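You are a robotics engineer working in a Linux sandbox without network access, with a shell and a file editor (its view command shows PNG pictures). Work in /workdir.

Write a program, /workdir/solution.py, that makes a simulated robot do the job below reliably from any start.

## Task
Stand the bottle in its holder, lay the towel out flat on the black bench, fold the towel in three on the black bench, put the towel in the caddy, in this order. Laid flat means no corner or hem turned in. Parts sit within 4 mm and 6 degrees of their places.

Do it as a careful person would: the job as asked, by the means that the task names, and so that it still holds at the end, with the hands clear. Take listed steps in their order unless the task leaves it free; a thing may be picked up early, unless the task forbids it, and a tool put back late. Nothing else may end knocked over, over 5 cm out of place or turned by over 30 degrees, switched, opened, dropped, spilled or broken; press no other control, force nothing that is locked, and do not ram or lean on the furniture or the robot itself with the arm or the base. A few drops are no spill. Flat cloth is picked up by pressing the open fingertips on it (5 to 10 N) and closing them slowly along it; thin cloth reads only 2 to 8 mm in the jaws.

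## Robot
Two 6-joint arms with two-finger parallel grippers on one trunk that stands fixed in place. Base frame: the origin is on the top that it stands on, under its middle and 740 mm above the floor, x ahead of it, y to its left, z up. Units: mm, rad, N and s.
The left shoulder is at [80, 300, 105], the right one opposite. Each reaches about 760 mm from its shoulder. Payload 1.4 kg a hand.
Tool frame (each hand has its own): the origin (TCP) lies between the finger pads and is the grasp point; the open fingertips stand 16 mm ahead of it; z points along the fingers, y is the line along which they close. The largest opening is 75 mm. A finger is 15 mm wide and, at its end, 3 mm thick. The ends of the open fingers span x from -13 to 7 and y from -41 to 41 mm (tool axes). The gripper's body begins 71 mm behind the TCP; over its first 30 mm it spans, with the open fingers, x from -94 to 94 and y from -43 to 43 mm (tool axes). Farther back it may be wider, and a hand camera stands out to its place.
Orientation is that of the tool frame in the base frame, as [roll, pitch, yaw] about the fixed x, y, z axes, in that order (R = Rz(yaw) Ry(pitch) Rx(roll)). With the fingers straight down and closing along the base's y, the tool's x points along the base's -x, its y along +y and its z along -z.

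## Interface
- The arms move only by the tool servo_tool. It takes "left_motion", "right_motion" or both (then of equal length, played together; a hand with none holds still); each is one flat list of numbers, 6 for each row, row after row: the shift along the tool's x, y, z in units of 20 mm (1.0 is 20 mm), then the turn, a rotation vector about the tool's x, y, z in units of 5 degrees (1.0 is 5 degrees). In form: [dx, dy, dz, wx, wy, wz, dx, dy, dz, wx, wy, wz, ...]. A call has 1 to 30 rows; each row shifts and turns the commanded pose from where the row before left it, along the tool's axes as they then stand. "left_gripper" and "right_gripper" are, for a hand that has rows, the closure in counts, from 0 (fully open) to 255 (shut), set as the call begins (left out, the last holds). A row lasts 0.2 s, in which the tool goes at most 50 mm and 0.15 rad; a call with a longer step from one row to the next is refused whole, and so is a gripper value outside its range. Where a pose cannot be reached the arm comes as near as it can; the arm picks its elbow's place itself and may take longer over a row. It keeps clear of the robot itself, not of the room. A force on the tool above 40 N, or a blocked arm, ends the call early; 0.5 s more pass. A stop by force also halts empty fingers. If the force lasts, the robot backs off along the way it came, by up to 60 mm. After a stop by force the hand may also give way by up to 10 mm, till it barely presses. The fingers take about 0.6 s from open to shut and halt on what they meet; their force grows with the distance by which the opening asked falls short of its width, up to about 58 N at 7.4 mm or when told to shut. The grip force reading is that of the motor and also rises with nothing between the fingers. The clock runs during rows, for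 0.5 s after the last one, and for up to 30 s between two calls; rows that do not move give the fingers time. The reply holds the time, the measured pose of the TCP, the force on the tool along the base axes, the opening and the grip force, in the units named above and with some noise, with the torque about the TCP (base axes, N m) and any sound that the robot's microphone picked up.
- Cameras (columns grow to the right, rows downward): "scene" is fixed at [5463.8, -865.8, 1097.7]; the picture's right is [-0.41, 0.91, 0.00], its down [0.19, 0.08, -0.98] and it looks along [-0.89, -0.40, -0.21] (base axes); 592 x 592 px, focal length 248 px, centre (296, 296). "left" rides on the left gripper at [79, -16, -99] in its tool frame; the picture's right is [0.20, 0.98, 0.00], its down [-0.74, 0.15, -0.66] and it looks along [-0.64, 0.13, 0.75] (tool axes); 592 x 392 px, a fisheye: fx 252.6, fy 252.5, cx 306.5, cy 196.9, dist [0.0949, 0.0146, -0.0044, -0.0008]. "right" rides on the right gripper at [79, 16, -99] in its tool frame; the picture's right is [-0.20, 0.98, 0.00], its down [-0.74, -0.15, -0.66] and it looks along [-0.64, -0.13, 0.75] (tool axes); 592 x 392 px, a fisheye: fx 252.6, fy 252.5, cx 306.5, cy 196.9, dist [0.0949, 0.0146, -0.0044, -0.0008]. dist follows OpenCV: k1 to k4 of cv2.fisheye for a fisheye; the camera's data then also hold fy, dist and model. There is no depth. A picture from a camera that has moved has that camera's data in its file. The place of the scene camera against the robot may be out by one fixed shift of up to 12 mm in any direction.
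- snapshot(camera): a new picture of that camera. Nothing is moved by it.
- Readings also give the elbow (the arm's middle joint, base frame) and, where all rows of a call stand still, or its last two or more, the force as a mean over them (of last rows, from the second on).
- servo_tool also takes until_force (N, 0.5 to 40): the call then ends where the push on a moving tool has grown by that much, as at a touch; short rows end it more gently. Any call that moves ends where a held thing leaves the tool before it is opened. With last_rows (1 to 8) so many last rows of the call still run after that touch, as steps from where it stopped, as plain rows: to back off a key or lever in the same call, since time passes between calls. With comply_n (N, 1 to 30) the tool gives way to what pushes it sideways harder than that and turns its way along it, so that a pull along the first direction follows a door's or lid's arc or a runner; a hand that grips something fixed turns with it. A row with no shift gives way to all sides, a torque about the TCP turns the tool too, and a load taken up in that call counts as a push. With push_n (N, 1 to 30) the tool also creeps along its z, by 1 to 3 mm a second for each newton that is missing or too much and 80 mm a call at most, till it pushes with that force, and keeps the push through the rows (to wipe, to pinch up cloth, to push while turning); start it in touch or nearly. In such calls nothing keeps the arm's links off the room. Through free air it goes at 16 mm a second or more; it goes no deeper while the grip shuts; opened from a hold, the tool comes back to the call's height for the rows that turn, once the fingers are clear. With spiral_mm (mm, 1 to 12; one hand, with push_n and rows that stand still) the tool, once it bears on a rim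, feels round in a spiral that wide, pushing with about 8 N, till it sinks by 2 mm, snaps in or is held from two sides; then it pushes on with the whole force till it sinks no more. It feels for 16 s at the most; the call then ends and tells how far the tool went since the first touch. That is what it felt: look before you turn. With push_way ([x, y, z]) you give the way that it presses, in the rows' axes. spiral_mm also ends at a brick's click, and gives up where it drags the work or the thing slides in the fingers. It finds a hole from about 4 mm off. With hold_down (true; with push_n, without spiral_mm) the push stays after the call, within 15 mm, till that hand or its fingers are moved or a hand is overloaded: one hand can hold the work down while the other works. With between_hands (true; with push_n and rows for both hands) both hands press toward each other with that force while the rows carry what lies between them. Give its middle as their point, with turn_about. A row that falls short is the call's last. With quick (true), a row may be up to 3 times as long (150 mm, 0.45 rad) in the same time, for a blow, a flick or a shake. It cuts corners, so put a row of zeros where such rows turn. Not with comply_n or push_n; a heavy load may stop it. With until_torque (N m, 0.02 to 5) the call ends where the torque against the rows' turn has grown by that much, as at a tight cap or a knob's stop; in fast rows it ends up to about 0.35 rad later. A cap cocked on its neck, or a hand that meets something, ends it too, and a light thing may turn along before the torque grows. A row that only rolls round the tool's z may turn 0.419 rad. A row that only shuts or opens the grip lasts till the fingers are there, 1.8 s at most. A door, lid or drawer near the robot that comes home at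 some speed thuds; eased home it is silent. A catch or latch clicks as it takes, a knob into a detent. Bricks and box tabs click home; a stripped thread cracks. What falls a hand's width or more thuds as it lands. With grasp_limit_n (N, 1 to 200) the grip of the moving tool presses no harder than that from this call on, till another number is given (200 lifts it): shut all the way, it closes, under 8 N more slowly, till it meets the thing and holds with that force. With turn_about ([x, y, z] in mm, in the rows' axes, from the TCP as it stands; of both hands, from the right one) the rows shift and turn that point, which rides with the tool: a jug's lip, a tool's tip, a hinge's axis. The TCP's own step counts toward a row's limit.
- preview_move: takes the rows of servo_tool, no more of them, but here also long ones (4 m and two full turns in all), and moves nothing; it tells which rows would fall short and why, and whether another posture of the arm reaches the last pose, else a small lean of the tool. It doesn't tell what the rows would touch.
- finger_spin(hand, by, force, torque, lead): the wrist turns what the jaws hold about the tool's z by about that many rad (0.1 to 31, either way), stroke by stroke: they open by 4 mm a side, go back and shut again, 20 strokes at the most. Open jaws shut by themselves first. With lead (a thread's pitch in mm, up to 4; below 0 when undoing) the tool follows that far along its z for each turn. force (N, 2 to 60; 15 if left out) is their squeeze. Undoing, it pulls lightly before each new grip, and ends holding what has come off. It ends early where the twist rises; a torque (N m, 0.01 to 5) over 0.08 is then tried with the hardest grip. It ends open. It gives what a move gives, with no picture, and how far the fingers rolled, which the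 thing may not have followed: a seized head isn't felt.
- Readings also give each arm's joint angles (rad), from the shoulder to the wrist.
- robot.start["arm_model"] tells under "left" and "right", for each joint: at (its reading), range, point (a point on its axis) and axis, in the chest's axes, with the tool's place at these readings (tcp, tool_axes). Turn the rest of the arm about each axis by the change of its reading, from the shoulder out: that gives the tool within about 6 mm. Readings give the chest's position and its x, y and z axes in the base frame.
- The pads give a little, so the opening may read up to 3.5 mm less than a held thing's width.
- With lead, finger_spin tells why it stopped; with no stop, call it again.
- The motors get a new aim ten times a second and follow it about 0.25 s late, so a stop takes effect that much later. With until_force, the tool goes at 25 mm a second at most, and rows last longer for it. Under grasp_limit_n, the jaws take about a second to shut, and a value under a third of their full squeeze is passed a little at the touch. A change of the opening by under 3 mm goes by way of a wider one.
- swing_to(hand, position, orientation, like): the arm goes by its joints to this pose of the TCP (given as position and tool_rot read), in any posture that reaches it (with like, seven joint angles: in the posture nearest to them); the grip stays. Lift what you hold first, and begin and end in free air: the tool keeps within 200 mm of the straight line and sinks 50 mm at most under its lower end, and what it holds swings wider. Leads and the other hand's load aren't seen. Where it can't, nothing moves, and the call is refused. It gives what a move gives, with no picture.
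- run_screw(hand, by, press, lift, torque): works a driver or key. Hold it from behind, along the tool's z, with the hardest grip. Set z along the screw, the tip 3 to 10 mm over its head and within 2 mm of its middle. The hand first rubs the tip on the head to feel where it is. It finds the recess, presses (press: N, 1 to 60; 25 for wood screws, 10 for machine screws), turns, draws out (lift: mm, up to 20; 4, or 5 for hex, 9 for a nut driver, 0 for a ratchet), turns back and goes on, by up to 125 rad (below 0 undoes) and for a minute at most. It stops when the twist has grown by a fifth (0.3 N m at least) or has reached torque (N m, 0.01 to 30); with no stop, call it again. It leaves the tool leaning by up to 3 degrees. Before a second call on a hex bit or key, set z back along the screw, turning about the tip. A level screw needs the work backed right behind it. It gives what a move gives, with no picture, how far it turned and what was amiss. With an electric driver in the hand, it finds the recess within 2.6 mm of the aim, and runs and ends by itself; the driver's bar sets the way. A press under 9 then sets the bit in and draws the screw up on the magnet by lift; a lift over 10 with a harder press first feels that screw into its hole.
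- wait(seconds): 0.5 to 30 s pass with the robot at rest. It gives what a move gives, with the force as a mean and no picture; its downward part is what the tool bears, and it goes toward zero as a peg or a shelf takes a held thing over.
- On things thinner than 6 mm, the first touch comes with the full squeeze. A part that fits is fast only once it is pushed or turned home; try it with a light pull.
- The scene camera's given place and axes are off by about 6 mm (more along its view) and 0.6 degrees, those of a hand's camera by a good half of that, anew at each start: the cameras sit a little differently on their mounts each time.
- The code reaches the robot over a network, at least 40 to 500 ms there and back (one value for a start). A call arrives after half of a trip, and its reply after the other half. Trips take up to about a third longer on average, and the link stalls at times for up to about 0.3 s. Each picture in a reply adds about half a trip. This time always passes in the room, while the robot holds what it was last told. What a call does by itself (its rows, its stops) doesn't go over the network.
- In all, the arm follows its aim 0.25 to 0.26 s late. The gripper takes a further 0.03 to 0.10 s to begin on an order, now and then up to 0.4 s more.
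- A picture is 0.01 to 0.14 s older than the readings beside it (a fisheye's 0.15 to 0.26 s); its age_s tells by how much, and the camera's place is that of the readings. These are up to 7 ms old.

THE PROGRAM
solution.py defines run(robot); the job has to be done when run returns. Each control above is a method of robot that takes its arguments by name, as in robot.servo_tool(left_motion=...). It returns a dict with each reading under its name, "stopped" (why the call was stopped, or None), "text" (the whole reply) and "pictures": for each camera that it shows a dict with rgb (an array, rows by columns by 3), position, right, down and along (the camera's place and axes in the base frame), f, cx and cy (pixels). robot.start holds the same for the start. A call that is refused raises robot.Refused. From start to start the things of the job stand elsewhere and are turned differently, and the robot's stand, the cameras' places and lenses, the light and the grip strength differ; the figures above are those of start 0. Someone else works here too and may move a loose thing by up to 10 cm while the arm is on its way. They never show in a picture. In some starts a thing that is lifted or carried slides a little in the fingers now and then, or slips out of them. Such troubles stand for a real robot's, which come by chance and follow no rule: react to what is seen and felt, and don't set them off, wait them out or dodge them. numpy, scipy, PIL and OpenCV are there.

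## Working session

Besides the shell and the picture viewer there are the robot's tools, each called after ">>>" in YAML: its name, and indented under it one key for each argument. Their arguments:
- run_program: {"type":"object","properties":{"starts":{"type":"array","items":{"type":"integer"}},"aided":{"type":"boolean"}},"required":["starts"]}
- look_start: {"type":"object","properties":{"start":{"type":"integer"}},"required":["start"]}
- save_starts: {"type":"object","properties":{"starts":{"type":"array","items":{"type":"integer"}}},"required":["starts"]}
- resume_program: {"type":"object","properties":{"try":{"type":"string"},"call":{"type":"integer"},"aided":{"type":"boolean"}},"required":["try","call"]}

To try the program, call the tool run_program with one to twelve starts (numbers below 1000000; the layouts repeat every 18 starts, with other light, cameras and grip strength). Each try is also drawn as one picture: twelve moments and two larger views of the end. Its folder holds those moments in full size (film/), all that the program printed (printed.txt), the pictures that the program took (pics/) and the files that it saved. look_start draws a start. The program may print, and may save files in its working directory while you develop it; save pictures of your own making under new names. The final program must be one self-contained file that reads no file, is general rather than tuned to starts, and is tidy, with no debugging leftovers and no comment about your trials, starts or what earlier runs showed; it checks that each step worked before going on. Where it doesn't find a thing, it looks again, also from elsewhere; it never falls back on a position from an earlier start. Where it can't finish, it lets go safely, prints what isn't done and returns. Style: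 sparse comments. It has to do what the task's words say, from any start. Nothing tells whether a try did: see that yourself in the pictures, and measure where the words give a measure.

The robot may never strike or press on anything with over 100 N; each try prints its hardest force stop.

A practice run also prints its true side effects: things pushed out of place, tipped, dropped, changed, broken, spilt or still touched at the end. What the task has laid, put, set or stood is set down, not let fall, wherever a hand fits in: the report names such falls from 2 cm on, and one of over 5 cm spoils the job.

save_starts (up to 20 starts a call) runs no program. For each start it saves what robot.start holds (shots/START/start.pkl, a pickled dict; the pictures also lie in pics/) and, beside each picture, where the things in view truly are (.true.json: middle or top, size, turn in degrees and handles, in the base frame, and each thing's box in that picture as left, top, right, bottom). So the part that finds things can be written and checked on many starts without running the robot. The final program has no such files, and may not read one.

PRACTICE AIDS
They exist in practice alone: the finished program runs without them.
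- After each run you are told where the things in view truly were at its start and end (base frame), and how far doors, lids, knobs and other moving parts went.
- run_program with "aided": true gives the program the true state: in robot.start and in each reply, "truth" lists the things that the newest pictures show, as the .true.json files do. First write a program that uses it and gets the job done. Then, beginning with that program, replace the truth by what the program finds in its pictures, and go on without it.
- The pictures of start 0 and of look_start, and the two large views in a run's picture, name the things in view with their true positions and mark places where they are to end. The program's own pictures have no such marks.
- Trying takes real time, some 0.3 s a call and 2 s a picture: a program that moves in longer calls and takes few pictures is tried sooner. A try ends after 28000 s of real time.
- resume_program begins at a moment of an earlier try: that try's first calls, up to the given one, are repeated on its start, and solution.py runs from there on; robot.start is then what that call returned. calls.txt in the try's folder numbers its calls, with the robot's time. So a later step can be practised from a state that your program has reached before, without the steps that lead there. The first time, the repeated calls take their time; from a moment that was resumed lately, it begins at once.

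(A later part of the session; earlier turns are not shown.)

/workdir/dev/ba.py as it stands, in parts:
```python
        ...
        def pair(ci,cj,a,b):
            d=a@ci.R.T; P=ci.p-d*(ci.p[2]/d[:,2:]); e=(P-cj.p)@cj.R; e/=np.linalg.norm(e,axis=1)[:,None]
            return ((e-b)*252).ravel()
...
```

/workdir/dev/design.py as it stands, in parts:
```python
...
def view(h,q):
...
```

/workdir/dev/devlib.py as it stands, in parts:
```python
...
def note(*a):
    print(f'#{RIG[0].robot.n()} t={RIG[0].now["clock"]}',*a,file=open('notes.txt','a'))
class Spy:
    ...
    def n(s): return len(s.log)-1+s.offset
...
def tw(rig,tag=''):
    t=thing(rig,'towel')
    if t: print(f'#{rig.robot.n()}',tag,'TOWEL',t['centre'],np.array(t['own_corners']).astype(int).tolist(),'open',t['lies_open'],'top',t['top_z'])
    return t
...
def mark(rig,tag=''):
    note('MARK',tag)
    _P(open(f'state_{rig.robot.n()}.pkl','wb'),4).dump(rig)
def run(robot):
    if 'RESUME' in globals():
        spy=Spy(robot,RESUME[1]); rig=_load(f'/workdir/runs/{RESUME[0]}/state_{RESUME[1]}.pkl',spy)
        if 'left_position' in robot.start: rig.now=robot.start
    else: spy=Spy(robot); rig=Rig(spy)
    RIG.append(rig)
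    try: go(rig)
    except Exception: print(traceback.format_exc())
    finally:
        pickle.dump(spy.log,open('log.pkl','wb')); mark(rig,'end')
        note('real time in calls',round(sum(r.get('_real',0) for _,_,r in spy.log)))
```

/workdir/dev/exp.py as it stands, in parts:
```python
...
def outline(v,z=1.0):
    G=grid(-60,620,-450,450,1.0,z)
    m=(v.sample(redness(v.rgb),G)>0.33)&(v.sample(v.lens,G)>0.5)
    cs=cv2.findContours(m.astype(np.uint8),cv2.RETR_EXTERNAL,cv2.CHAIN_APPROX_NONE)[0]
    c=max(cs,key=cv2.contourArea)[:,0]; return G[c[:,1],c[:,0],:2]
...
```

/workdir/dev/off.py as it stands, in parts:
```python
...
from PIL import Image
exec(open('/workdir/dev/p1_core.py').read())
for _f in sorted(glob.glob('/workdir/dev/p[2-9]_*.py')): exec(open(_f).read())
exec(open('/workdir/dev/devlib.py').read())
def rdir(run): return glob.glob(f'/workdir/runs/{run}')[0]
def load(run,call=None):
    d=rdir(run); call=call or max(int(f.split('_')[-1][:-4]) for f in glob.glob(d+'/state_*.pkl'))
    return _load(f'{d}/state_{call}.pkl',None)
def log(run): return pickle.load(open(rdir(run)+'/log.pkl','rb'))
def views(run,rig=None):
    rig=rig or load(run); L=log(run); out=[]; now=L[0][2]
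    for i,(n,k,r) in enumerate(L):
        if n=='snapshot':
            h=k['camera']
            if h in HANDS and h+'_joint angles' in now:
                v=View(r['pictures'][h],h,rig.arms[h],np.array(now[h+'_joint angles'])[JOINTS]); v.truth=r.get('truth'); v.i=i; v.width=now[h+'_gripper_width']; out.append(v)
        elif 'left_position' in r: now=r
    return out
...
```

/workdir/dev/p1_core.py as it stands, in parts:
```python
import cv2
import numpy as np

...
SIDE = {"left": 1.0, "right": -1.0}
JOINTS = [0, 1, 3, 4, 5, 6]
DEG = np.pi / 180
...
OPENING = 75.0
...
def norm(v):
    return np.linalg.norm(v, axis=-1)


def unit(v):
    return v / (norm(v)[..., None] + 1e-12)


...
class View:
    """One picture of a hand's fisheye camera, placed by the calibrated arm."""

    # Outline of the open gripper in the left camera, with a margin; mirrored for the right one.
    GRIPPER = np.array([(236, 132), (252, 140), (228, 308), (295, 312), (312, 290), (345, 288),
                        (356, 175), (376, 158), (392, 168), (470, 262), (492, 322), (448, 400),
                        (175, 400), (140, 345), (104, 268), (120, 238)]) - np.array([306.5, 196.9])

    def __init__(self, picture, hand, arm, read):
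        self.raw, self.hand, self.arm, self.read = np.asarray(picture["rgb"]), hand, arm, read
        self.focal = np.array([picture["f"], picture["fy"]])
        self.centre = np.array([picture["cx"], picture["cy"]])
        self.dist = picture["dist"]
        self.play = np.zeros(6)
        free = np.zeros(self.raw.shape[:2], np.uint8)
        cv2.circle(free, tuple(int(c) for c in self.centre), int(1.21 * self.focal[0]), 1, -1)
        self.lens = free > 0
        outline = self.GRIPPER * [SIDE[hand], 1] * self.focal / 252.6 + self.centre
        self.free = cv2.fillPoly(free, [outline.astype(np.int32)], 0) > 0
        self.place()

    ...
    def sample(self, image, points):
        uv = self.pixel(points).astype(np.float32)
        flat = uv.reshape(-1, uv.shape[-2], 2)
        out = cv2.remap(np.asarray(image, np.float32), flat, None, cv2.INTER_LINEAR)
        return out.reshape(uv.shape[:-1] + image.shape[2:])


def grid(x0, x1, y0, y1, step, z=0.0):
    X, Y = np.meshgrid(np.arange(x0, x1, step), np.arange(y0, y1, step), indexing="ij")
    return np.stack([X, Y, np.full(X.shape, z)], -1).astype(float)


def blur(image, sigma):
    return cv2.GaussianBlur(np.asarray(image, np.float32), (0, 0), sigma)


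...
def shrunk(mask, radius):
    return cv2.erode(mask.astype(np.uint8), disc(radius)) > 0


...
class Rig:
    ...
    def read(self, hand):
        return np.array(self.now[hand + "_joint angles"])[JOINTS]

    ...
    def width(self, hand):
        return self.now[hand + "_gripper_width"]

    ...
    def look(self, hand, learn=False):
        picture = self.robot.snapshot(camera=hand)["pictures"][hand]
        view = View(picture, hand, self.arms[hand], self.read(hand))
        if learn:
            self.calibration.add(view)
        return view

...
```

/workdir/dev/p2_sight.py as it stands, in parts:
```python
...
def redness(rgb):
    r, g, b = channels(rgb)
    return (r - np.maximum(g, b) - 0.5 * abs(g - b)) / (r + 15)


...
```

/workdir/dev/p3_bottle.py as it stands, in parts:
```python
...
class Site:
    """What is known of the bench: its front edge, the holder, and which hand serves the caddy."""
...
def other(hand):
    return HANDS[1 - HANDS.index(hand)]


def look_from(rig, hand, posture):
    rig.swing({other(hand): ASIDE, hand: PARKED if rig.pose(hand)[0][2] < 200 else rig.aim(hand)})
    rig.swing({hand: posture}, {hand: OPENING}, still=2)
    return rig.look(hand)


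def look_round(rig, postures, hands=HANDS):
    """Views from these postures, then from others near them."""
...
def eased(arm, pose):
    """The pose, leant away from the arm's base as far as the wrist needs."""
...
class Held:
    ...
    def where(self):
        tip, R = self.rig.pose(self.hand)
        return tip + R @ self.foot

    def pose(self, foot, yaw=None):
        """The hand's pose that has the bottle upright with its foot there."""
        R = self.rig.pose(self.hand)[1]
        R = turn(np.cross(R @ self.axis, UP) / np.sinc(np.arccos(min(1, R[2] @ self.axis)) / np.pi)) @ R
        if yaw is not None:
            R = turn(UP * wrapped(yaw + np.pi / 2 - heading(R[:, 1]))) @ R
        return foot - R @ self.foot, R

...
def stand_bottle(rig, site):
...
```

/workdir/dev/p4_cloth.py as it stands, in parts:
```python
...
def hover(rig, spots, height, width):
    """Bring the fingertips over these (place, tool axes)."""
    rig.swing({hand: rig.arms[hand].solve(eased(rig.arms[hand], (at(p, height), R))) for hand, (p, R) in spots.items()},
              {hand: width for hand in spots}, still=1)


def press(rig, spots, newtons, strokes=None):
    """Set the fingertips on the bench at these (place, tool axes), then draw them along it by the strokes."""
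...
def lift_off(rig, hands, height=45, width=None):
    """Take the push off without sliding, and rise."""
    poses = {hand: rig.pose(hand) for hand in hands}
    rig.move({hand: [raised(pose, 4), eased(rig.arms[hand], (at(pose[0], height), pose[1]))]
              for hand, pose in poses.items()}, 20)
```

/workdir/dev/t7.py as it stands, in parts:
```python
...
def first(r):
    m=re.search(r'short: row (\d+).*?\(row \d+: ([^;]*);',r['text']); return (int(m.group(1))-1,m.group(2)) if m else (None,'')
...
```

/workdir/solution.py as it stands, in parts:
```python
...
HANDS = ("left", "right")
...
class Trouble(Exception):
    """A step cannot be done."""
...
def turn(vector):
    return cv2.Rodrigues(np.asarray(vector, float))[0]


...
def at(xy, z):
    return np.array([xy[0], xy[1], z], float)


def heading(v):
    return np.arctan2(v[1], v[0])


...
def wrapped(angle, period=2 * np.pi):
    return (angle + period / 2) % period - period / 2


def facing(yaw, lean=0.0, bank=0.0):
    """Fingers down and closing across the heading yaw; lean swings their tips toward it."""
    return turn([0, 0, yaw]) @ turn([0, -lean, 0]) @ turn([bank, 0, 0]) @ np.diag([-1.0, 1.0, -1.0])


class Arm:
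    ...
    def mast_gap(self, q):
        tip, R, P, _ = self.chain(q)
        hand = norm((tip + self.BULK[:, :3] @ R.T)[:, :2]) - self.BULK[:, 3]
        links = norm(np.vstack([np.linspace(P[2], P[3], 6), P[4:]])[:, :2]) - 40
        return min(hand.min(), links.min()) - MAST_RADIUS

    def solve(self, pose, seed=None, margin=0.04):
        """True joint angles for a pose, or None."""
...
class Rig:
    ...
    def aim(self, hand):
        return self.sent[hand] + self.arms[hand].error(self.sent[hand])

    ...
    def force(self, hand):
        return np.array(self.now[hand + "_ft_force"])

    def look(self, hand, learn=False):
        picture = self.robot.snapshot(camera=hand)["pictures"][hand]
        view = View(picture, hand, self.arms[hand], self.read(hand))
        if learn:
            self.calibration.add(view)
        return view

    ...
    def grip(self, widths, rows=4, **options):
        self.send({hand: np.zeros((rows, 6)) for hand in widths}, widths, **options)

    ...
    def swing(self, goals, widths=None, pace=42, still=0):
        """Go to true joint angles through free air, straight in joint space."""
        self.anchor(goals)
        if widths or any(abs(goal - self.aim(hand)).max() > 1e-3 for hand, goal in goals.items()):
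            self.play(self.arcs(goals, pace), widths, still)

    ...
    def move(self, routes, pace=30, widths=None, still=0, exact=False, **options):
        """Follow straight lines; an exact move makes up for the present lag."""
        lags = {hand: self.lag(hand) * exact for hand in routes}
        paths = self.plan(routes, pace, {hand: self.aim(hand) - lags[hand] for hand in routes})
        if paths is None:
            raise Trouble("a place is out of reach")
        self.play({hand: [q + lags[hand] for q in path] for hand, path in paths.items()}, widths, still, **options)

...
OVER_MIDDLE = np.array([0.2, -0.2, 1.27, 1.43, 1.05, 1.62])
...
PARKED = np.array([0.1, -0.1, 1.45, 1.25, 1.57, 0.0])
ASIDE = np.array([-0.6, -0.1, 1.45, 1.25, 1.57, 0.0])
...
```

View /workdir/pics/m.png

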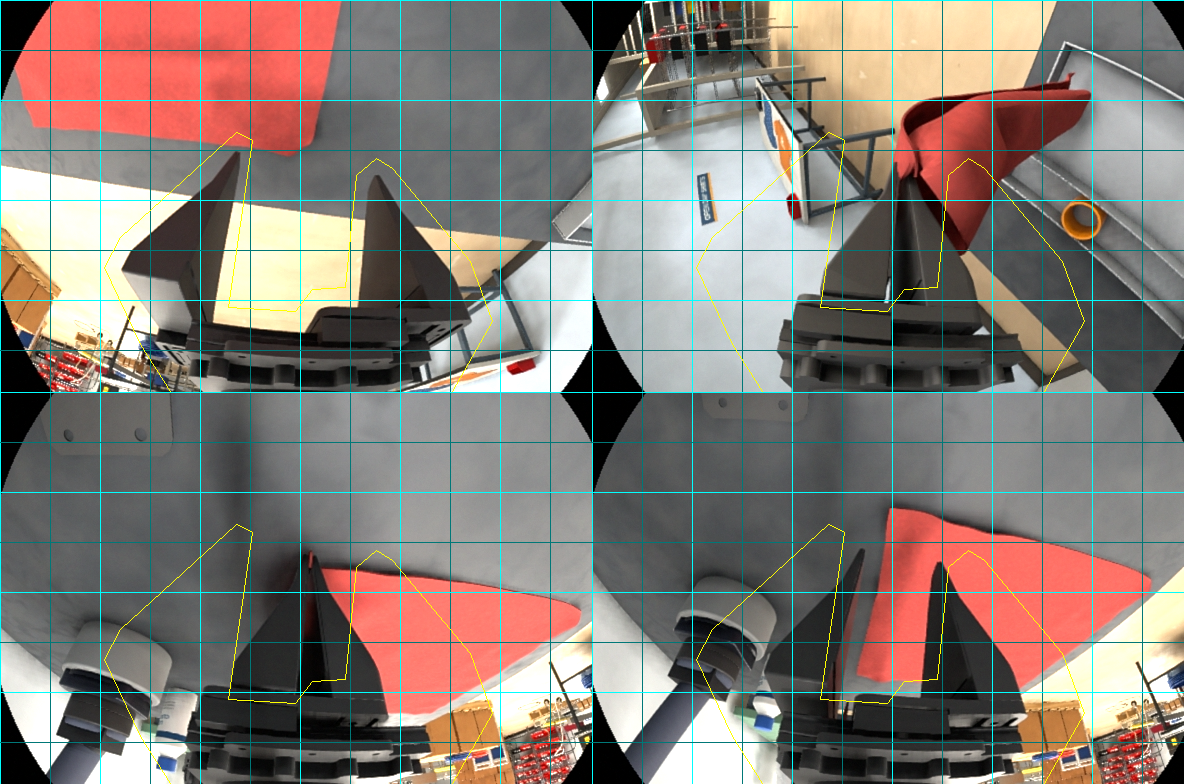

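```bash
cd /workdir/dev; python3 - <<'E'
s=open('p1_core.py').read()
a=s.index("    # Outline of the open gripper"); b=s.index("    def __init__(self, picture")
s=s[:a]+'''    # The fingers and the body in the left camera, with a margin, as (shut, open); mirrored for the right one.
    GRIPPER = np.array([[[(304, 143), (320, 150), (315, 325), (180, 320), (205, 265), (226, 242)],
                         [(236, 132), (252, 140), (226, 325), (140, 345), (104, 268), (120, 238)]],
                        [[(298, 160), (314, 145), (330, 156), (392, 262), (412, 325), (295, 325)],
                         [(356, 175), (376, 158), (392, 168), (470, 262), (492, 322), (343, 330)]],
                        [[(172, 312), (295, 305), (312, 292), (440, 325), (440, 400), (175, 400)],
                         [(140, 335), (295, 312), (312, 290), (492, 310), (448, 400), (175, 400)]]]) - [306.5, 196.9]

'''+s[b:]
s=s.replace("def __init__(self, picture, hand, arm, read):","def __init__(self, picture, hand, arm, read, width):")
s=s.replace('''        outline = self.GRIPPER * [SIDE[hand], 1] * self.focal / 252.6 + self.centre
        self.free = cv2.fillPoly(free, [outline.astype(np.int32)], 0) > 0
''','''        for shut, wide in self.GRIPPER * [SIDE[hand], 1] * self.focal / 252.6 + self.centre:
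            cv2.fillPoly(free, [(shut + (wide - shut) * width / OPENING).astype(np.int32)], 0)
        self.free = free > 0
''')
s=s.replace("self.arms[hand], self.read(hand))\n","self.arms[hand], self.read(hand), self.width(hand))\n")
open('p1_core.py','w').write(s)
s=open('off.py').read()
s=s.replace("np.array(now[h+'_joint angles'])[JOINTS]);","np.array(now[h+'_joint angles'])[JOINTS],now[h+'_gripper_width']);")
open('off.py','w').write(s)
E
cat > p2_towel.py <<'E'


# ---------------------------------------------------------------- seeing the towel

TOWEL = 297.0
PLANE = grid(-80, 680, -480, 480, 1.0, 1.5)


def cells(points):
    return tuple(np.clip(np.round(points[..., :2] - PLANE[0, 0, :2]).astype(int), 0, np.array(PLANE.shape[:2]) - 1).T)


class Towel:
    """The towel's outline on the bench in one picture, anticlockwise in steps of 1 mm."""

    def __init__(self, view):
        smooth = blur(view.rgb, 0.6)
        self.view, self.shade = view, np.log(view.sample(smooth[..., 0], PLANE) + 5)
        self.seen = view.sample(view.free, PLANE) > 0.5
        self.mask = view.sample(redness(smooth) * view.lens, PLANE) > 0.36
        contours = cv2.findContours(self.mask.astype(np.uint8), cv2.RETR_EXTERNAL, cv2.CHAIN_APPROX_NONE)[0]
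        contour = max(contours, key=cv2.contourArea, default=None)
        self.area = 0 if contour is None else cv2.contourArea(contour) / TOWEL ** 2
        self.found = self.area > 0.03
        if self.found:
            self.mask = cv2.drawContours(np.zeros(self.mask.shape, np.uint8), [contour], 0, 1, -1) > 0
            self.centre = PLANE[self.mask][:, :2].mean(0)
            points = gaussian_filter1d(PLANE[contour[:, 0, 1], contour[:, 0, 0], :2], 2, 0, mode="wrap")
            run = np.r_[0, np.cumsum(norm(np.diff(points, axis=0)))]
            self.outline = np.stack([np.interp(np.arange(0, run[-1]), run, c) for c in points.T], 1)
            self.hidden = ~self.seen[cells(self.outline)]

    def whole(self):
        return self.found and self.area > 0.1 and not self.hidden.any()

    def corners(self):
        """Jutting points as (quality, index, outward direction), best first."""
        def arms(step):
            return [unit(np.roll(self.outline, k, 0) - self.outline) for k in (step, -step)]

        doubt = 0
        for step, ideal, leeway in ((10, 105, 25), (22, 95, 22), (40, 92, 35)):
            back, on = arms(step)
            angle = np.arctan2(on[:, 0] * back[:, 1] - on[:, 1] * back[:, 0], np.sum(on * back, 1)) % (2 * np.pi)
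            doubt = doubt + ((angle / DEG - ideal) / leeway) ** 2
        outward = -unit(sum(arms(22)))
        inside = shrunk(self.mask, 5).astype(np.float32)
        slope = np.hypot(*np.gradient(blur(self.shade, 1.5))) * inside
        rough = (blur(slope, 14) / (blur(inside, 14) + 1e-3))[cells(self.outline - outward * 18)]
        sharp = np.where(self.hidden, 0, 1 / (1 + doubt))
        peaks = np.flatnonzero((sharp == maximum_filter1d(sharp, 41, mode="wrap")) & (sharp > 0.06))
        quality = sharp / (1 + (rough / 0.008) ** 2)
        return sorted([(quality[i], i, outward[i]) for i in peaks], key=lambda corner: -corner[0])

    def hems(self):
        """Pairs of corners that may be the ends of one hem, as (quality, corner, next corner), best first."""
        corners, pairs = self.corners(), []
        for a in corners:
            for b in corners:
                length = (b[1] - a[1]) % len(self.outline)
                span = self.outline[b[1]] - self.outline[a[1]]
                if norm(span) > 80 and length < 1.25 * TOWEL and length < len(self.outline) / 2:
                    square = (0.5 - 0.5 * min(unit(span) @ a[2] + 0.4, 1)) * (0.5 + 0.5 * max(unit(span) @ b[2] - 0.4, -1))
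                    pairs.append((np.sqrt(a[0] * b[0]) * min(1, square / 0.3), a, b))
        return sorted(pairs, key=lambda pair: -pair[0])

    def tip_near(self, place, outward, within=35):
        """The outline's farthest point this way round a place, or None if it is no corner."""
        near = np.flatnonzero(norm(self.outline - place) < within) if self.found else []
        if len(near):
            reach = self.outline[near] @ outward
            top = near[reach > reach.max() - 1.5]
            tip = self.outline[top].mean(0)
            if norm(tip - place) < within - 6 and not self.hidden[top].all():
                return tip
        return None
E
sed -i 's/^import numpy as np$/import numpy as np\nfrom scipy.ndimage import gaussian_filter1d, maximum_filter1d/' p1_core.py
cat > s1.py <<'E'
from off import *
ims=[]
for s in range(12):
    rig=load(f'007_start{s}',19); V=rig.views
    t0=time.time(); Ts=[Towel(V[k]) for k in (9,0)]; 
    for k,T in enumerate(Ts):
        H=T.hems(); print(s,T.whole(),round(T.area,2),[(round(q,2),T.outline[a[1]].astype(int).tolist(),T.outline[b[1]].astype(int).tolist()) for q,a,b in [(float(q),a,b) for q,a,b in H[:2]]])
E
python3 s1.py
```

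```text
0 False 0.36 [(0.35, [268, 50], [294, -134]), (0.11, [294, -134], [467, -48])]
0 True 0.35 [(0.42, [268, 45], [295, -134]), (0.31, [295, -134], [465, -73])]
1 True 0.3 [(0.27, [195, -149], [383, 13]), (0.19, [176, 18], [195, -149])]
1 True 0.3 [(0.22, [195, -149], [383, 6]), (0.18, [177, 16], [195, -149])]
2 True 0.34 [(0.56, [237, -185], [203, -10]), (0.17, [47, -61], [237, -185])]
2 True 0.36 [(0.45, [238, -190], [203, -10]), (0.12, [203, -10], [46, -65])]
3 False 0.36 [(0.12, [199, 56], [179, -104]), (0.09, [179, -104], [412, 29])]
3 True 0.34 [(0.33, [179, -104], [393, -93]), (0.18, [179, -104], [413, 10])]
4 True 0.41 [(0.43, [198, 132], [203, -56]), (0.33, [203, -56], [399, -29])]
4 False 0.39 [(0.45, [200, 128], [203, -56]), (0.36, [203, -56], [424, 8])]
5 True 0.34 [(0.44, [239, 19], [47, -8]), (0.39, [230, -166], [239, 19])]
5 True 0.36 [(0.35, [240, 19], [47, -17]), (0.29, [231, -168], [240, 19])]
6 False 0.2 [(0.22, [489, -135], [235, -114]), (0.12, [464, -67], [235, -114])]
6 True 0.32 [(0.25, [487, -150], [235, -113]), (0.23, [235, -113], [333, -274])]
7 True 0.33 [(0.3, [151, 82], [110, -115]), (0.14, [348, -3], [151, 82])]
7 True 0.33 [(0.37, [149, 81], [109, -115]), (0.31, [347, -21], [149, 81])]
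8 True 0.36 [(0.24, [94, 121], [117, -51]), (0.12, [77, 20], [117, -51])]
8 True 0.34 [(0.21, [97, 118], [117, -51]), (0.15, [117, -51], [291, 7])]
9 False 0.34 [(0.54, [219, 5], [186, -168]), (0.18, [186, -168], [435, -57])]
9 True 0.35 [(0.55, [220, 2], [187, -168]), (0.46, [187, -168], [433, -78])]
10 True 0.35 [(0.47, [160, 124], [160, -55]), (0.14, [132, 40], [160, -55])]
10 True 0.33 [(0.39, [161, 121], [159, -55]), (0.29, [159, -55], [371, 76])]
11 True 0.37 [(0.34, [173, 138], [194, -41]), (0.09, [194, -41], [387, 163])]
11 False 0.34 [(0.32, [173, 132], [193, -41]), (0.19, [193, -41], [388, 139])]
```

```bash
cd /workdir/dev; python3 - <<'E'
s=open('p2_towel.py').read()
s=s.replace('''        inside = shrunk(self.mask, 5).astype(np.float32)
        slope = np.hypot(*np.gradient(blur(self.shade, 1.5))) * inside
        rough = (blur(slope, 14) / (blur(inside, 14) + 1e-3))[cells(self.outline - outward * 18)]
''','''        inside = shrunk(self.mask, 5).astype(np.float32)
        slope = np.hypot(*np.gradient(blur(self.shade, 1.5))) * inside
        rough = (blur(slope, 25) / (blur(inside, 25) + 1e-3))[cells(self.outline - outward * 18)]
        girth = blur(self.mask, 45)[cells(self.outline - outward * 45)]
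''')
s=s.replace("quality = sharp / (1 + (rough / 0.008) ** 2)","quality = np.sqrt(sharp) / (1 + (rough / 0.005) ** 3)\n        self.dbg = [(self.outline[i].astype(int).tolist(), int(100*sharp[i]), int(1e4*rough[i]), int(100*girth[i])) for i in peaks]")
open('p2_towel.py','w').write(s)
E
cat >> s1.py <<'E'
        if s in (1,3,5,6): print('     ',T.dbg)
E
python3 s1.py | cut -c1-260
```

```text
0 False 0.36 [(0.15, [268, 50], [294, -134]), (0.05, [268, 50], [268, -74])]
0 True 0.35 [(0.16, [268, 45], [295, -134]), (0.06, [465, -73], [268, 45])]
1 True 0.3 [(0.08, [176, 18], [195, -149]), (0.06, [195, -149], [383, 13])]
      [([195, -149], 85, 62, 57), ([355, -64], 13, 352, 66), ([383, 13], 85, 219, 51), ([320, 33], 15, 221, 56), ([176, 18], 27, 145, 62)]
1 True 0.3 [(0.06, [320, 28], [195, -149]), (0.06, [195, -149], [383, 6])]
      [([195, -149], 88, 54, 58), ([363, -54], 9, 297, 68), ([383, 6], 98, 241, 51), ([320, 28], 19, 180, 54), ([251, 22], 6, 204, 76), ([177, 16], 36, 206, 60)]
2 True 0.34 [(0.29, [237, -185], [203, -10]), (0.04, [47, -61], [237, -185])]
2 True 0.36 [(0.23, [238, -190], [203, -10]), (0.05, [46, -65], [238, -190])]
3 False 0.36 [(0.02, [179, -104], [399, -74]), (0.02, [199, 56], [179, -104])]
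      [([179, -104], 73, 121, 58), ([399, -74], 7, 161, 65), ([412, 29], 28, 287, 55), ([199, 56], 43, 238, 59), ([197, 25], 11, 236, 52), ([172, -39], 12, 141, 66)]
3 True 0.34 [(0.06, [179, -104], [393, -93]), (0.03, [179, -104], [413, 10])]
      [([179, -104], 80, 94, 57), ([393, -93], 70, 149, 58), ([413, 10], 55, 233, 54), ([200, 51], 38, 238, 58), ([173, -42], 13, 143, 64)]
4 True 0.41 [(0.34, [198, 132], [203, -56]), (0.17, [203, -56], [399, -29])]
4 False 0.39 [(0.35, [200, 128], [203, -56]), (0.2, [203, -56], [400, -29])]
5 True 0.34 [(0.08, [230, -166], [239, 19]), (0.07, [239, 19], [47, -8])]
      [([62, -124], 17, 202, 63), ([230, -166], 69, 135, 56), ([260, -29], 11, 152, 61), ([239, 19], 86, 88, 55), ([47, -8], 78, 149, 63), ([15, -83], 44, 199, 56)]
5 True 0.36 [(0.05, [231, -168], [240, 19]), (0.04, [240, 19], [47, -17])]
      [([19, -116], 10, 313, 58), ([231, -168], 55, 160, 58), ([261, -33], 8, 183, 64), ([240, 19], 89, 101, 56), ([47, -17], 43, 161, 66)]
6 False 0.2 [(0.03, [489, -135], [235, -114]), (0.02, [464, -67], [235, -114])]
      [([250, -179], 11, 191, 42), ([489, -135], 94, 210, 52), ([464, -67], 38, 233, 46), ([409, -67], 10, 261, 51), ([235, -114], 98, 128, 40)]
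6 True 0.32 [(0.1, [235, -113], [333, -274]), (0.08, [235, -113], [307, -268])]
      [([252, -183], 10, 225, 53), ([285, -241], 9, 108, 63), ([307, -268], 10, 68, 61), ([333, -274], 16, 63, 60), ([487, -150], 94, 175, 57), ([459, -72], 35, 198, 53), ([407, -76], 8, 216, 56), ([235, -113], 97, 116, 48)]
7 True 0.33 [(0.07, [151, 82], [110, -115]), (0.06, [151, 82], [97, -55])]
7 True 0.33 [(0.12, [149, 81], [109, -115]), (0.08, [149, 81], [97, -60])]
8 True 0.36 [(0.09, [94, 121], [117, -51]), (0.02, [77, 20], [117, -51])]
8 True 0.34 [(0.06, [97, 118], [117, -51]), (0.03, [97, 118], [77, -7])]
9 False 0.34 [(0.36, [219, 5], [186, -168]), (0.05, [186, -168], [435, -57])]
9 True 0.35 [(0.31, [220, 2], [187, -168]), (0.12, [187, -168], [433, -78])]
10 True 0.35 [(0.3, [160, 124], [160, -55]), (0.06, [132, 40], [160, -55])]
10 True 0.33 [(0.26, [161, 121], [159, -55]), (0.06, [159, -55], [371, 76])]
11 True 0.37 [(0.2, [173, 138], [194, -41]), (0.04, [173, 138], [161, 20])]
11 False 0.34 [(0.13, [173, 132], [193, -41]), (0.03, [193, -41], [388, 139])]
```

```bash
cd /workdir/dev; python3 - <<'E'
s=open('p2_towel.py').read()
s=s.replace('''        inside = shrunk(self.mask, 5).astype(np.float32)
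        slope = np.hypot(*np.gradient(blur(self.shade, 1.5))) * inside
        rough = (blur(slope, 25) / (blur(inside, 25) + 1e-3))[cells(self.outline - outward * 18)]
        girth = blur(self.mask, 45)[cells(self.outline - outward * 45)]
''','''        rough = (blur(self.creases, 25) / (blur(self.inside, 25) + 1e-3))[cells(self.outline - outward * 18)]
''')
s=s.replace('''\n        self.dbg = [(self.outline[i].astype(int).tolist(), int(100*sharp[i]), int(1e4*rough[i]), int(100*girth[i])) for i in peaks]''','')
s=s.replace("(rough / 0.005) ** 3","(rough / 0.008) ** 2")
s=s.replace('''            self.hidden = ~''','''            self.inside = shrunk(self.mask, 5)
            self.creases = np.hypot(*np.gradient(blur(shade, 1.5))) * self.inside
            self.hidden = ~''')
s=s.replace("self.view, self.shade = view, np.log","self.view, shade = view, np.log")
s=s.replace('''        corners, pairs = self.corners(), []
''','''        corners, pairs = self.corners(), []
        smoother = self.centre - np.average(PLANE[self.mask][:, :2], 0, self.creases[self.mask] + 1e-3)
        smoother /= max(norm(smoother), 12)
''')
s=s.replace("pairs.append((np.sqrt(a[0] * b[0]) * min(1, square / 0.3), a, b))","""facing_out = unit(span)[::-1] * [1, -1] @ smoother
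                    pairs.append((np.sqrt(a[0] * b[0]) * min(1, square / 0.3) * np.exp(1.2 * facing_out), a, b))""")
open('p2_towel.py','w').write(s)
E
sed -i '$d' s1.py; python3 s1.py | cut -c1-260
```

```text
0 False 0.36 [(1.23, [268, 50], [294, -134]), (0.44, [268, 50], [268, -74])]
0 True 0.35 [(1.36, [268, 45], [295, -134]), (0.26, [295, -134], [465, -73])]
1 True 0.3 [(0.85, [176, 18], [195, -149]), (0.33, [320, 33], [195, -149])]
1 True 0.3 [(0.73, [177, 16], [195, -149]), (0.46, [320, 28], [195, -149])]
2 True 0.34 [(1.82, [237, -185], [203, -10]), (0.1, [203, -10], [47, -61])]
2 True 0.36 [(1.55, [238, -190], [203, -10]), (0.1, [41, -194], [238, -190])]
3 False 0.36 [(0.33, [199, 56], [179, -104]), (0.19, [179, -104], [399, -74])]
3 True 0.34 [(0.52, [179, -104], [393, -93]), (0.3, [173, -42], [393, -93])]
4 True 0.41 [(1.56, [198, 132], [203, -56]), (0.54, [203, -56], [399, -29])]
4 False 0.39 [(1.64, [200, 128], [203, -56]), (0.65, [200, 128], [179, 10])]
5 True 0.34 [(0.52, [230, -166], [239, 19]), (0.29, [239, 19], [47, -8])]
5 True 0.36 [(0.5, [231, -168], [240, 19]), (0.18, [240, 19], [47, -17])]
6 False 0.2 [(0.11, [489, -135], [235, -114]), (0.1, [464, -67], [235, -114])]
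6 True 0.32 [(0.47, [235, -113], [333, -274]), (0.38, [235, -113], [307, -268])]
7 True 0.33 [(0.98, [151, 82], [110, -115]), (0.66, [151, 82], [97, -55])]
7 True 0.33 [(1.3, [149, 81], [109, -115]), (0.78, [149, 81], [97, -60])]
8 True 0.36 [(0.88, [94, 121], [117, -51]), (0.39, [77, 20], [117, -51])]
8 True 0.34 [(0.81, [97, 118], [117, -51]), (0.46, [97, 118], [77, -7])]
9 False 0.34 [(1.82, [219, 5], [186, -168]), (0.3, [389, -27], [186, -168])]
9 True 0.35 [(1.76, [220, 2], [187, -168]), (0.49, [220, 2], [181, -104])]
10 True 0.35 [(1.67, [160, 124], [160, -55]), (0.71, [132, 40], [160, -55])]
10 True 0.33 [(1.54, [161, 121], [159, -55]), (0.45, [161, 121], [132, 13])]
11 True 0.37 [(1.31, [173, 138], [194, -41]), (0.38, [173, 138], [161, 20])]
11 False 0.34 [(1.11, [173, 132], [193, -41]), (0.31, [173, 132], [160, 21])]
```

```bash
cd /workdir/dev; python3 - <<'E'
s=open('p3_bottle.py').read()
s=s.replace('''def look_from(rig, hand, posture):
    rig.swing({other(hand): ASIDE, hand: PARKED if rig.pose(hand)[0][2] < 200 else rig.aim(hand)})
    rig.swing({hand: posture}, {hand: OPENING}, still=2)
    return rig.look(hand)
''','''def look_from(rig, hand, posture):
    if rig.pose(other(hand))[0][1] * SIDE[hand] > -330 or min(rig.pose(h)[0][2] for h in HANDS) < 200:
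        rig.swing({other(hand): ASIDE, hand: PARKED})
    rig.swing({hand: posture}, {hand: 0}, still=2)
    return rig.look(hand)
''')
open('p3_bottle.py','w').write(s)
E
cat >> p4_cloth.py <<'E'


def see_towel(rig, site):
    best = None
    for view in look_round(rig, [OVER_MIDDLE], (site.helper, site.main)):
        towel = Towel(view)
        if towel.whole():
            site.views = [view]
            return towel
        best = towel if best is None or towel.area > best.area else best
    if best.area < 0.1:
        raise Trouble("the towel is not to be seen on the bench")
    return best


def finger_axes(arm, place, closing, swerves=(0, 20, -20, 45, -45)):
    """Tool axes for work at this place of the bench that close about along a direction, or None."""
    radial, out = heading(place - arm.base), norm(place - arm.base)
    for lean in (0, 8, 15):
        for swerve in swerves:
            yaw = radial + wrapped(heading(closing) + (90 + swerve) * DEG - radial, np.pi)
            R = facing(yaw, lean * DEG)
            q = arm.solve((at(place, 18), R), margin=0.06)
            if q is not None and out > 165 + lean and arm.mast_gap(q) > 8:
                return R
    return None


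def holding(rig, hand):
    return rig.width(hand) > 0.55


def pinch(rig, spots):
    press(rig, spots, 7)
    rig.grip({hand: 0 for hand in spots}, 8, grasp_limit_n=200)
    note("pinched", [rig.width(hand) for hand in spots])


def take_corner(rig, hand, place, outward, within=35):
    arm = rig.arms[hand]
    R = finger_axes(arm, place - outward * 12, outward)
    if R is None:
        raise Trouble("a corner of the towel is out of reach")
    hover(rig, {hand: (place - outward * 12, R)}, 75, 40)
    for _ in range(2):
        tip = Towel(rig.look(hand)).tip_near(place, outward, within)
        if tip is None:
            raise Trouble("the towel's corner is not where it was")
        note("corner", hand, place, tip)
        pinch(rig, {hand: (tip - outward * 12, R)})
        lift_off(rig, [hand], 25)
        if holding(rig, hand):
            return tip
        rig.move({hand: [eased(arm, (at(tip - outward * 12, 75), R))]}, widths={hand: 40}, still=2)
        place = tip
    raise Trouble("the fingers did not pick up the towel")


def pair(x, y, half, z, lean=0.0, toe=0.0):
    """Both hands' poses along a hem that runs across the bench."""
    return {hand: (np.array([x, y + SIDE[hand] * half, z]), turn([0, -lean * DEG, 0]) @ facing(SIDE[hand] * toe * DEG))
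            for hand in HANDS}


def move_pair(rig, poses, pace=30, still=0):
    rig.move({hand: [eased(rig.arms[hand], pose[hand]) for pose in poses] for hand in HANDS}, pace, still=still)
    if not all(holding(rig, hand) for hand in HANDS):
        raise Trouble("the towel slipped out of the fingers")


def take_hem(rig, site, towel):
    """Pinch the two ends of a hem; the first is drawn aside to make room for the other hand."""
    options = []
    for quality, *ends in towel.hems()[:6]:
        ends = sorted(((towel.outline[i], outward) for _, i, outward in ends), key=lambda end: -end[0][1])
        ends = dict(zip(HANDS, ends))
        if all(finger_axes(rig.arms[hand], p - d * 12, d) is not None for hand, (p, d) in ends.items()):
            options.append(ends)
    if not options:
        raise Trouble("no hem of the towel is within reach")
    ends = options[0]
    aside = {hand: np.array([np.clip(ends[hand][0][0], 215, 340), ends[other(hand)][0][1] + SIDE[hand] * 235])
             for hand in HANDS}
    first = min(HANDS, key=lambda hand: SIDE[hand] * aside[hand][1])
    second = other(first)
    note("hem", ends, first)
    tip = take_corner(rig, first, *ends[first])
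    aside[first][1] = SIDE[first] * max(SIDE[first] * aside[first][1], SIDE[first] * tip[1] - 12)
    rig.move({first: [eased(rig.arms[first], (at(aside[first], 30), facing(0)))]}, 20)
    tw(rig, 'drawn')
    take_corner(rig, second, *ends[second], 50)


def spread(rig, site, towel):
    """Hang the towel taut from one hem and lay it down, trailing toward the robot."""
    take_hem(rig, site, towel)
    x = np.clip(np.mean([rig.pose(hand)[0][0] for hand in HANDS]), 230, 330)
    move_pair(rig, [pair(x, 0, 112, 60)], 20, still=1)
    for half in (126, 138, 150):
        move_pair(rig, [pair(x, 0, half, 60)], 10, still=2)
        reached = (rig.pose("left")[0][1] - rig.pose("right")[0][1]) / 2
        note("stretch", half, round(reached, 1), rig.force("left"), rig.force("right"))
        if reached < half - 7:
            break
    half, near = reached + 4, min(site.front - TOWEL - 12, 160) + 14
    tw(rig, 'taut')
    move_pair(rig, [pair(x + 60, 0, half, 180, 25), pair(near + 320, 0, half, 335, 52)], still=2)
    tw(rig, 'hanging'); mark(rig)
    move_pair(rig, [pair(near + 250, 0, half, 235, 35), pair(near + 120, 0, half, 95, 8, TOE / 2),
                    pair(near + 35, 0, half, 22, 0, TOE), pair(near, 0, half, 10, 0, TOE)], 24, still=1)
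    tw(rig, 'laid'); mark(rig)
    rig.grip({hand: 30 for hand in HANDS})
    lift_off(rig, HANDS, 60)
E
cat > t8.py <<'E'
TOE=25
def go(rig):
    site=rig.site=Site(rig); mark(rig,'surveyed')
    stand_bottle(rig,site); mark(rig,'bottle')
    T=see_towel(rig,site); mark(rig,'seen')
    spread(rig,site,T)
    T=see_towel(rig,site); tw(rig,'after')
E
python3 - <<'E'
s=open('devlib.py').read()
s=s.replace("""    if t: print(f'#{rig.robot.n()}',tag,'TOWEL',t['centre'],np.array(t['own_corners']).astype(int).tolist(),'open',t['lies_open'],'top',t['top_z'])""","""    if t: note(tag,'TOWEL',np.array(t['own_corners']).astype(int).tolist(),'open',t['lies_open'],'top',t['top_z'])""")
s=s.replace("    except Exception: print(traceback.format_exc())","    except Trouble as t: print('TROUBLE',t); note(traceback.format_exc())\n    except Exception: print(traceback.format_exc()[-600:])")
open('devlib.py','w').write(s)
E
cat > mk.sh <<'E'
cd /workdir/dev; cat p[1-9]_*.py devlib.py "$@" > ../solution.py; python3 -m py_compile ../solution.py; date
E
sh mk.sh t8.py
```

```text
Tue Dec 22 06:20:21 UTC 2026
```

>>> run_program:
  starts: [0,1,2,3,5,6,7,8,9,10]
  aided: true

```text
start 0: the program ran to its end; ended at 128 s after 71 calls; force stops 0; side effects: none; picture: runs/033_start0/film.png
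truly, at the start (base frame, mm): towel middle [386.0, -12.0, 12.0], its own corners [[404.0, -58.0, 2.0], [459.0, -6.0, 1.0], [274.0, 15.0, 1.0], [295.0, -132.0, 1.0]], 36% lying open; black bench top [175.0, 300.0, 0.0], turned 90.0 degrees; caddy top [315.0, 600.0, 4.0], turned 90.0 degrees; caddy middle [315.0, 630.0, 21.0], turned 90.0 degrees
truly, at the end (base frame, mm): towel middle [292.0, 22.0, 7.0], its own corners [[378.0, -58.0, 1.0], [420.0, 151.0, 1.0], [181.0, 77.0, 10.0], [162.0, -105.0, 1.0]], 77% lying open; black bench top [175.0, 300.0, 0.0], turned 90.0 degrees; caddy top [315.0, 600.0, 4.0], turned 90.0 degrees; caddy middle [315.0, 630.0, 21.0], turned 90.0 degrees

start 1: the program ran to its end; ended at 125 s after 79 calls; force stops 0; side effects: care towel is still touched; picture: runs/033_start1/film.png
truly, at the start (base frame, mm): lens cleaner bottle middle [81.0, -135.0, 53.0], turned 73.0 degrees; towel middle [292.0, -38.0, 18.0], its own corners [[319.0, -73.0, 4.0], [369.0, -13.0, 1.0], [189.0, 4.0, 1.0], [198.0, -153.0, 1.0]], 30% lying open; caddy top [265.0, 500.0, 4.0], turned 90.0 degrees; caddy middle [265.0, 530.0, 21.0], turned 90.0 degrees
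truly, at the end (base frame, mm): lens cleaner bottle middle [304.0, 608.0, 57.0], turned -174.0 degrees; towel middle [283.0, 22.0, 18.0], its own corners [[322.0, -73.0, 1.0], [373.0, -18.0, 2.0], [209.0, 64.0, 16.0], [142.0, 12.0, 6.0]], 32% lying open; black bench top [125.0, 200.0, 0.0], turned 90.0 degrees; caddy top [265.0, 500.0, 4.0], turned 90.0 degrees
TROUBLE the towel's corner is not where it was

start 2: the program ran to its end; ended at 96 s after 57 calls; force stops 0; side effects: care towel is still touched; picture: runs/033_start2/film.png
truly, at the start (base frame, mm): lens cleaner bottle middle [423.0, 70.0, 53.0], turned 75.0 degrees; towel middle [119.0, -116.0, 14.0], its own corners [[84.0, -51.0, 1.0], [49.0, -119.0, 1.0], [236.0, -140.0, 1.0], [206.0, -3.0, 1.0]], 35% lying open; black bench top [275.0, -300.0, 0.0], turned -90.0 degrees; caddy top [135.0, -600.0, 4.0], turned -90.0 degrees; caddy middle [135.0, -630.0, 21.0], turned -90.0 degrees
truly, at the end (base frame, mm): towel middle [143.0, -83.0, 13.0], its own corners [[41.0, -20.0, 1.0], [57.0, -104.0, 1.0], [272.0, -127.0, 1.0], [212.0, 45.0, 27.0]], 48% lying open; black bench top [275.0, -300.0, 0.0], turned -90.0 degrees; caddy top [135.0, -600.0, 4.0], turned -90.0 degrees
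TROUBLE the towel's corner is not where it was

start 3: the program ran to its end; ended at 148 s after 82 calls; force stops 0; side effects: care towel is still touched; picture: runs/033_start3/film.png
truly, at the start (base frame, mm): towel middle [292.0, -21.0, 15.0], its own corners [[326.0, -70.0, 3.0], [370.0, -13.0, 1.0], [182.0, 22.0, 1.0], [166.0, -104.0, 1.0]], 35% lying open; black bench top [75.0, 250.0, 0.0], turned 90.0 degrees; caddy top [215.0, 550.0, 4.0], turned 90.0 degrees; caddy middle [215.0, 580.0, 21.0], turned 90.0 degrees
truly, at the end (base frame, mm): towel middle [278.0, 40.0, 11.0], its own corners [[340.0, -51.0, 1.0], [372.0, 26.0, 1.0], [226.0, 128.0, 21.0], [147.0, -56.0, 1.0]], 45% lying open; black bench top [75.0, 250.0, 0.0], turned 90.0 degrees; caddy top [215.0, 549.0, 4.0], turned 90.0 degrees
TROUBLE the towel's corner is not where it was

start 5: the program ran to its end; ended at 105 s after 56 calls; force stops 0; side effects: care towel is still touched; picture: runs/033_start5/film.png
truly, at the start (base frame, mm): lens cleaner bottle middle [422.0, 44.0, 53.0], turned -133.0 degrees; towel middle [147.0, -73.0, 16.0], its own corners [[115.0, -23.0, 3.0], [58.0, -72.0, 1.0], [248.0, -126.0, 1.0], [253.0, 22.0, 2.0]], 34% lying open; black bench top [275.0, -300.0, 0.0], turned -90.0 degrees; caddy top [135.0, -600.0, 4.0], turned -90.0 degrees; caddy middle [135.0, -630.0, 21.0], turned -90.0 degrees
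truly, at the end (base frame, mm): towel middle [159.0, -56.0, 14.0], its own corners [[112.0, -16.0, 3.0], [56.0, -70.0, 1.0], [270.0, -103.0, 1.0], [250.0, 65.0, 28.0]], 46% lying open; black bench top [275.0, -300.0, 0.0], turned -90.0 degrees; caddy top [135.0, -600.0, 4.0], turned -90.0 degrees
TROUBLE the towel's corner is not where it was

start 6: the program ran to its end; ended at 220 s after 115 calls; force stops 0; side effects: none; picture: runs/033_start6/film.png
truly, at the start (base frame, mm): towel middle [366.0, -135.0, 15.0], its own corners [[430.0, -158.0, 12.0], [433.0, -81.0, 1.0], [221.0, -106.0, 1.0], [310.0, -275.0, 2.0]], 33% lying open; black bench top [175.0, 150.0, 0.0], turned 90.0 degrees; caddy top [315.0, 450.0, 4.0], turned 90.0 degrees; caddy middle [315.0, 480.0, 21.0], turned 90.0 degrees
truly, at the end (base frame, mm): towel middle [270.0, 4.0, 3.0], its own corners [[424.0, -138.0, 1.0], [391.0, 152.0, 1.0], [145.0, 121.0, 33.0], [139.0, -128.0, 1.0]], 86% lying open; black bench top [175.0, 150.0, 0.0], turned 90.0 degrees; caddy top [315.0, 449.0, 4.0], turned 90.0 degrees
bottle: a move was stopped (stopped in row 4 (left hand): the held thing left the tool; the commanded pose is now the measured one)

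start 7: the program ran to its end; ended at 178 s after 91 calls; force stops 0; side effects: none; picture: runs/033_start7/film.png
truly, at the start (base frame, mm): towel middle [239.0, -34.0, 13.0], its own corners [[261.0, -75.0, 6.0], [328.0, -27.0, 1.0], [154.0, 84.0, 3.0], [114.0, -118.0, 1.0]], 34% lying open; black bench top [75.0, 250.0, 0.0], turned 90.0 degrees; caddy top [215.0, 550.0, 4.0], turned 90.0 degrees; caddy middle [215.0, 580.0, 21.0], turned 90.0 degrees
truly, at the end (base frame, mm): lens cleaner bottle middle [256.0, 659.0, 57.0], turned -180.0 degrees; towel middle [248.0, -18.0, 3.0], its own corners [[366.0, -186.0, 1.0], [406.0, 99.0, 1.0], [122.0, 134.0, 4.0], [107.0, -103.0, 9.0]], 93% lying open; black bench top [75.0, 250.0, 0.0], turned 90.0 degrees; caddy top [215.0, 550.0, 4.0], turned 90.0 degrees; caddy middle [215.0, 580.0, 21.0], turned 90.0 degrees

start 8: the program ran to its end; ended at 150 s after 81 calls; force stops 0; side effects: care towel is still touched; picture: runs/033_start8/film.png
truly, at the start (base frame, mm): towel middle [210.0, 61.0, 14.0], its own corners [[244.0, 12.0, 9.0], [291.0, 69.0, 1.0], [102.0, 110.0, 1.0], [118.0, -50.0, 1.0]], 35% lying open; black bench top [125.0, 300.0, 0.0], turned 90.0 degrees; caddy top [265.0, 600.0, 4.0], turned 90.0 degrees; caddy middle [265.0, 630.0, 21.0], turned 90.0 degrees
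truly, at the end (base frame, mm): towel middle [231.0, 36.0, 13.0], its own corners [[288.0, 8.0, 8.0], [294.0, 77.0, 1.0], [75.0, 92.0, 6.0], [206.0, -105.0, 26.0]], 45% lying open; black bench top [125.0, 300.0, 0.0], turned 90.0 degrees; caddy top [265.0, 600.0, 4.0], turned 90.0 degrees
TROUBLE a move was stopped (out of reach)

start 9: the program ran to its end; ended at 156 s after 79 calls; force stops 0; side effects: care towel is still touched; picture: runs/033_start9/film.png
truly, at the start (base frame, mm): towel middle [326.0, -79.0, 15.0], its own corners [[346.0, -102.0, 1.0], [410.0, -74.0, 1.0], [229.0, -32.0, 1.0], [194.0, -166.0, 1.0]], 36% lying open; black bench top [125.0, 200.0, 0.0], turned 90.0 degrees; caddy top [265.0, 500.0, 4.0], turned 90.0 degrees; caddy middle [265.0, 530.0, 21.0], turned 90.0 degrees
truly, at the end (base frame, mm): towel middle [303.0, -21.0, 13.0], its own corners [[372.0, -111.0, 1.0], [408.0, -30.0, 1.0], [223.0, 46.0, 16.0], [166.0, -121.0, 18.0]], 45% lying open; black bench top [125.0, 200.0, 0.0], turned 90.0 degrees; caddy top [265.0, 500.0, 4.0], turned 90.0 degrees
TROUBLE the towel's corner is not where it was

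start 10: the program ran to its end; ended at 121 s after 56 calls; force stops 0; side effects: care towel is still touched; picture: runs/033_start10/film.png
truly, at the start (base frame, mm): towel middle [262.0, 47.0, 19.0], its own corners [[283.0, 6.0, 5.0], [338.0, 62.0, 1.0], [159.0, 78.0, 1.0], [157.0, -60.0, 1.0]], 33% lying open; black bench top [125.0, 300.0, 0.0], turned 90.0 degrees; caddy top [265.0, 600.0, 4.0], turned 90.0 degrees; caddy middle [265.0, 630.0, 21.0], turned 90.0 degrees
truly, at the end (base frame, mm): towel middle [257.0, 7.0, 19.0], its own corners [[310.0, -37.0, 8.0], [344.0, 49.0, 1.0], [144.0, 40.0, 1.0], [215.0, -109.0, 26.0]], 36% lying open; black bench top [125.0, 300.0, 0.0], turned 90.0 degrees; caddy top [265.0, 599.0, 4.0], turned 90.0 degrees
TROUBLE the towel's corner is not where it was
```

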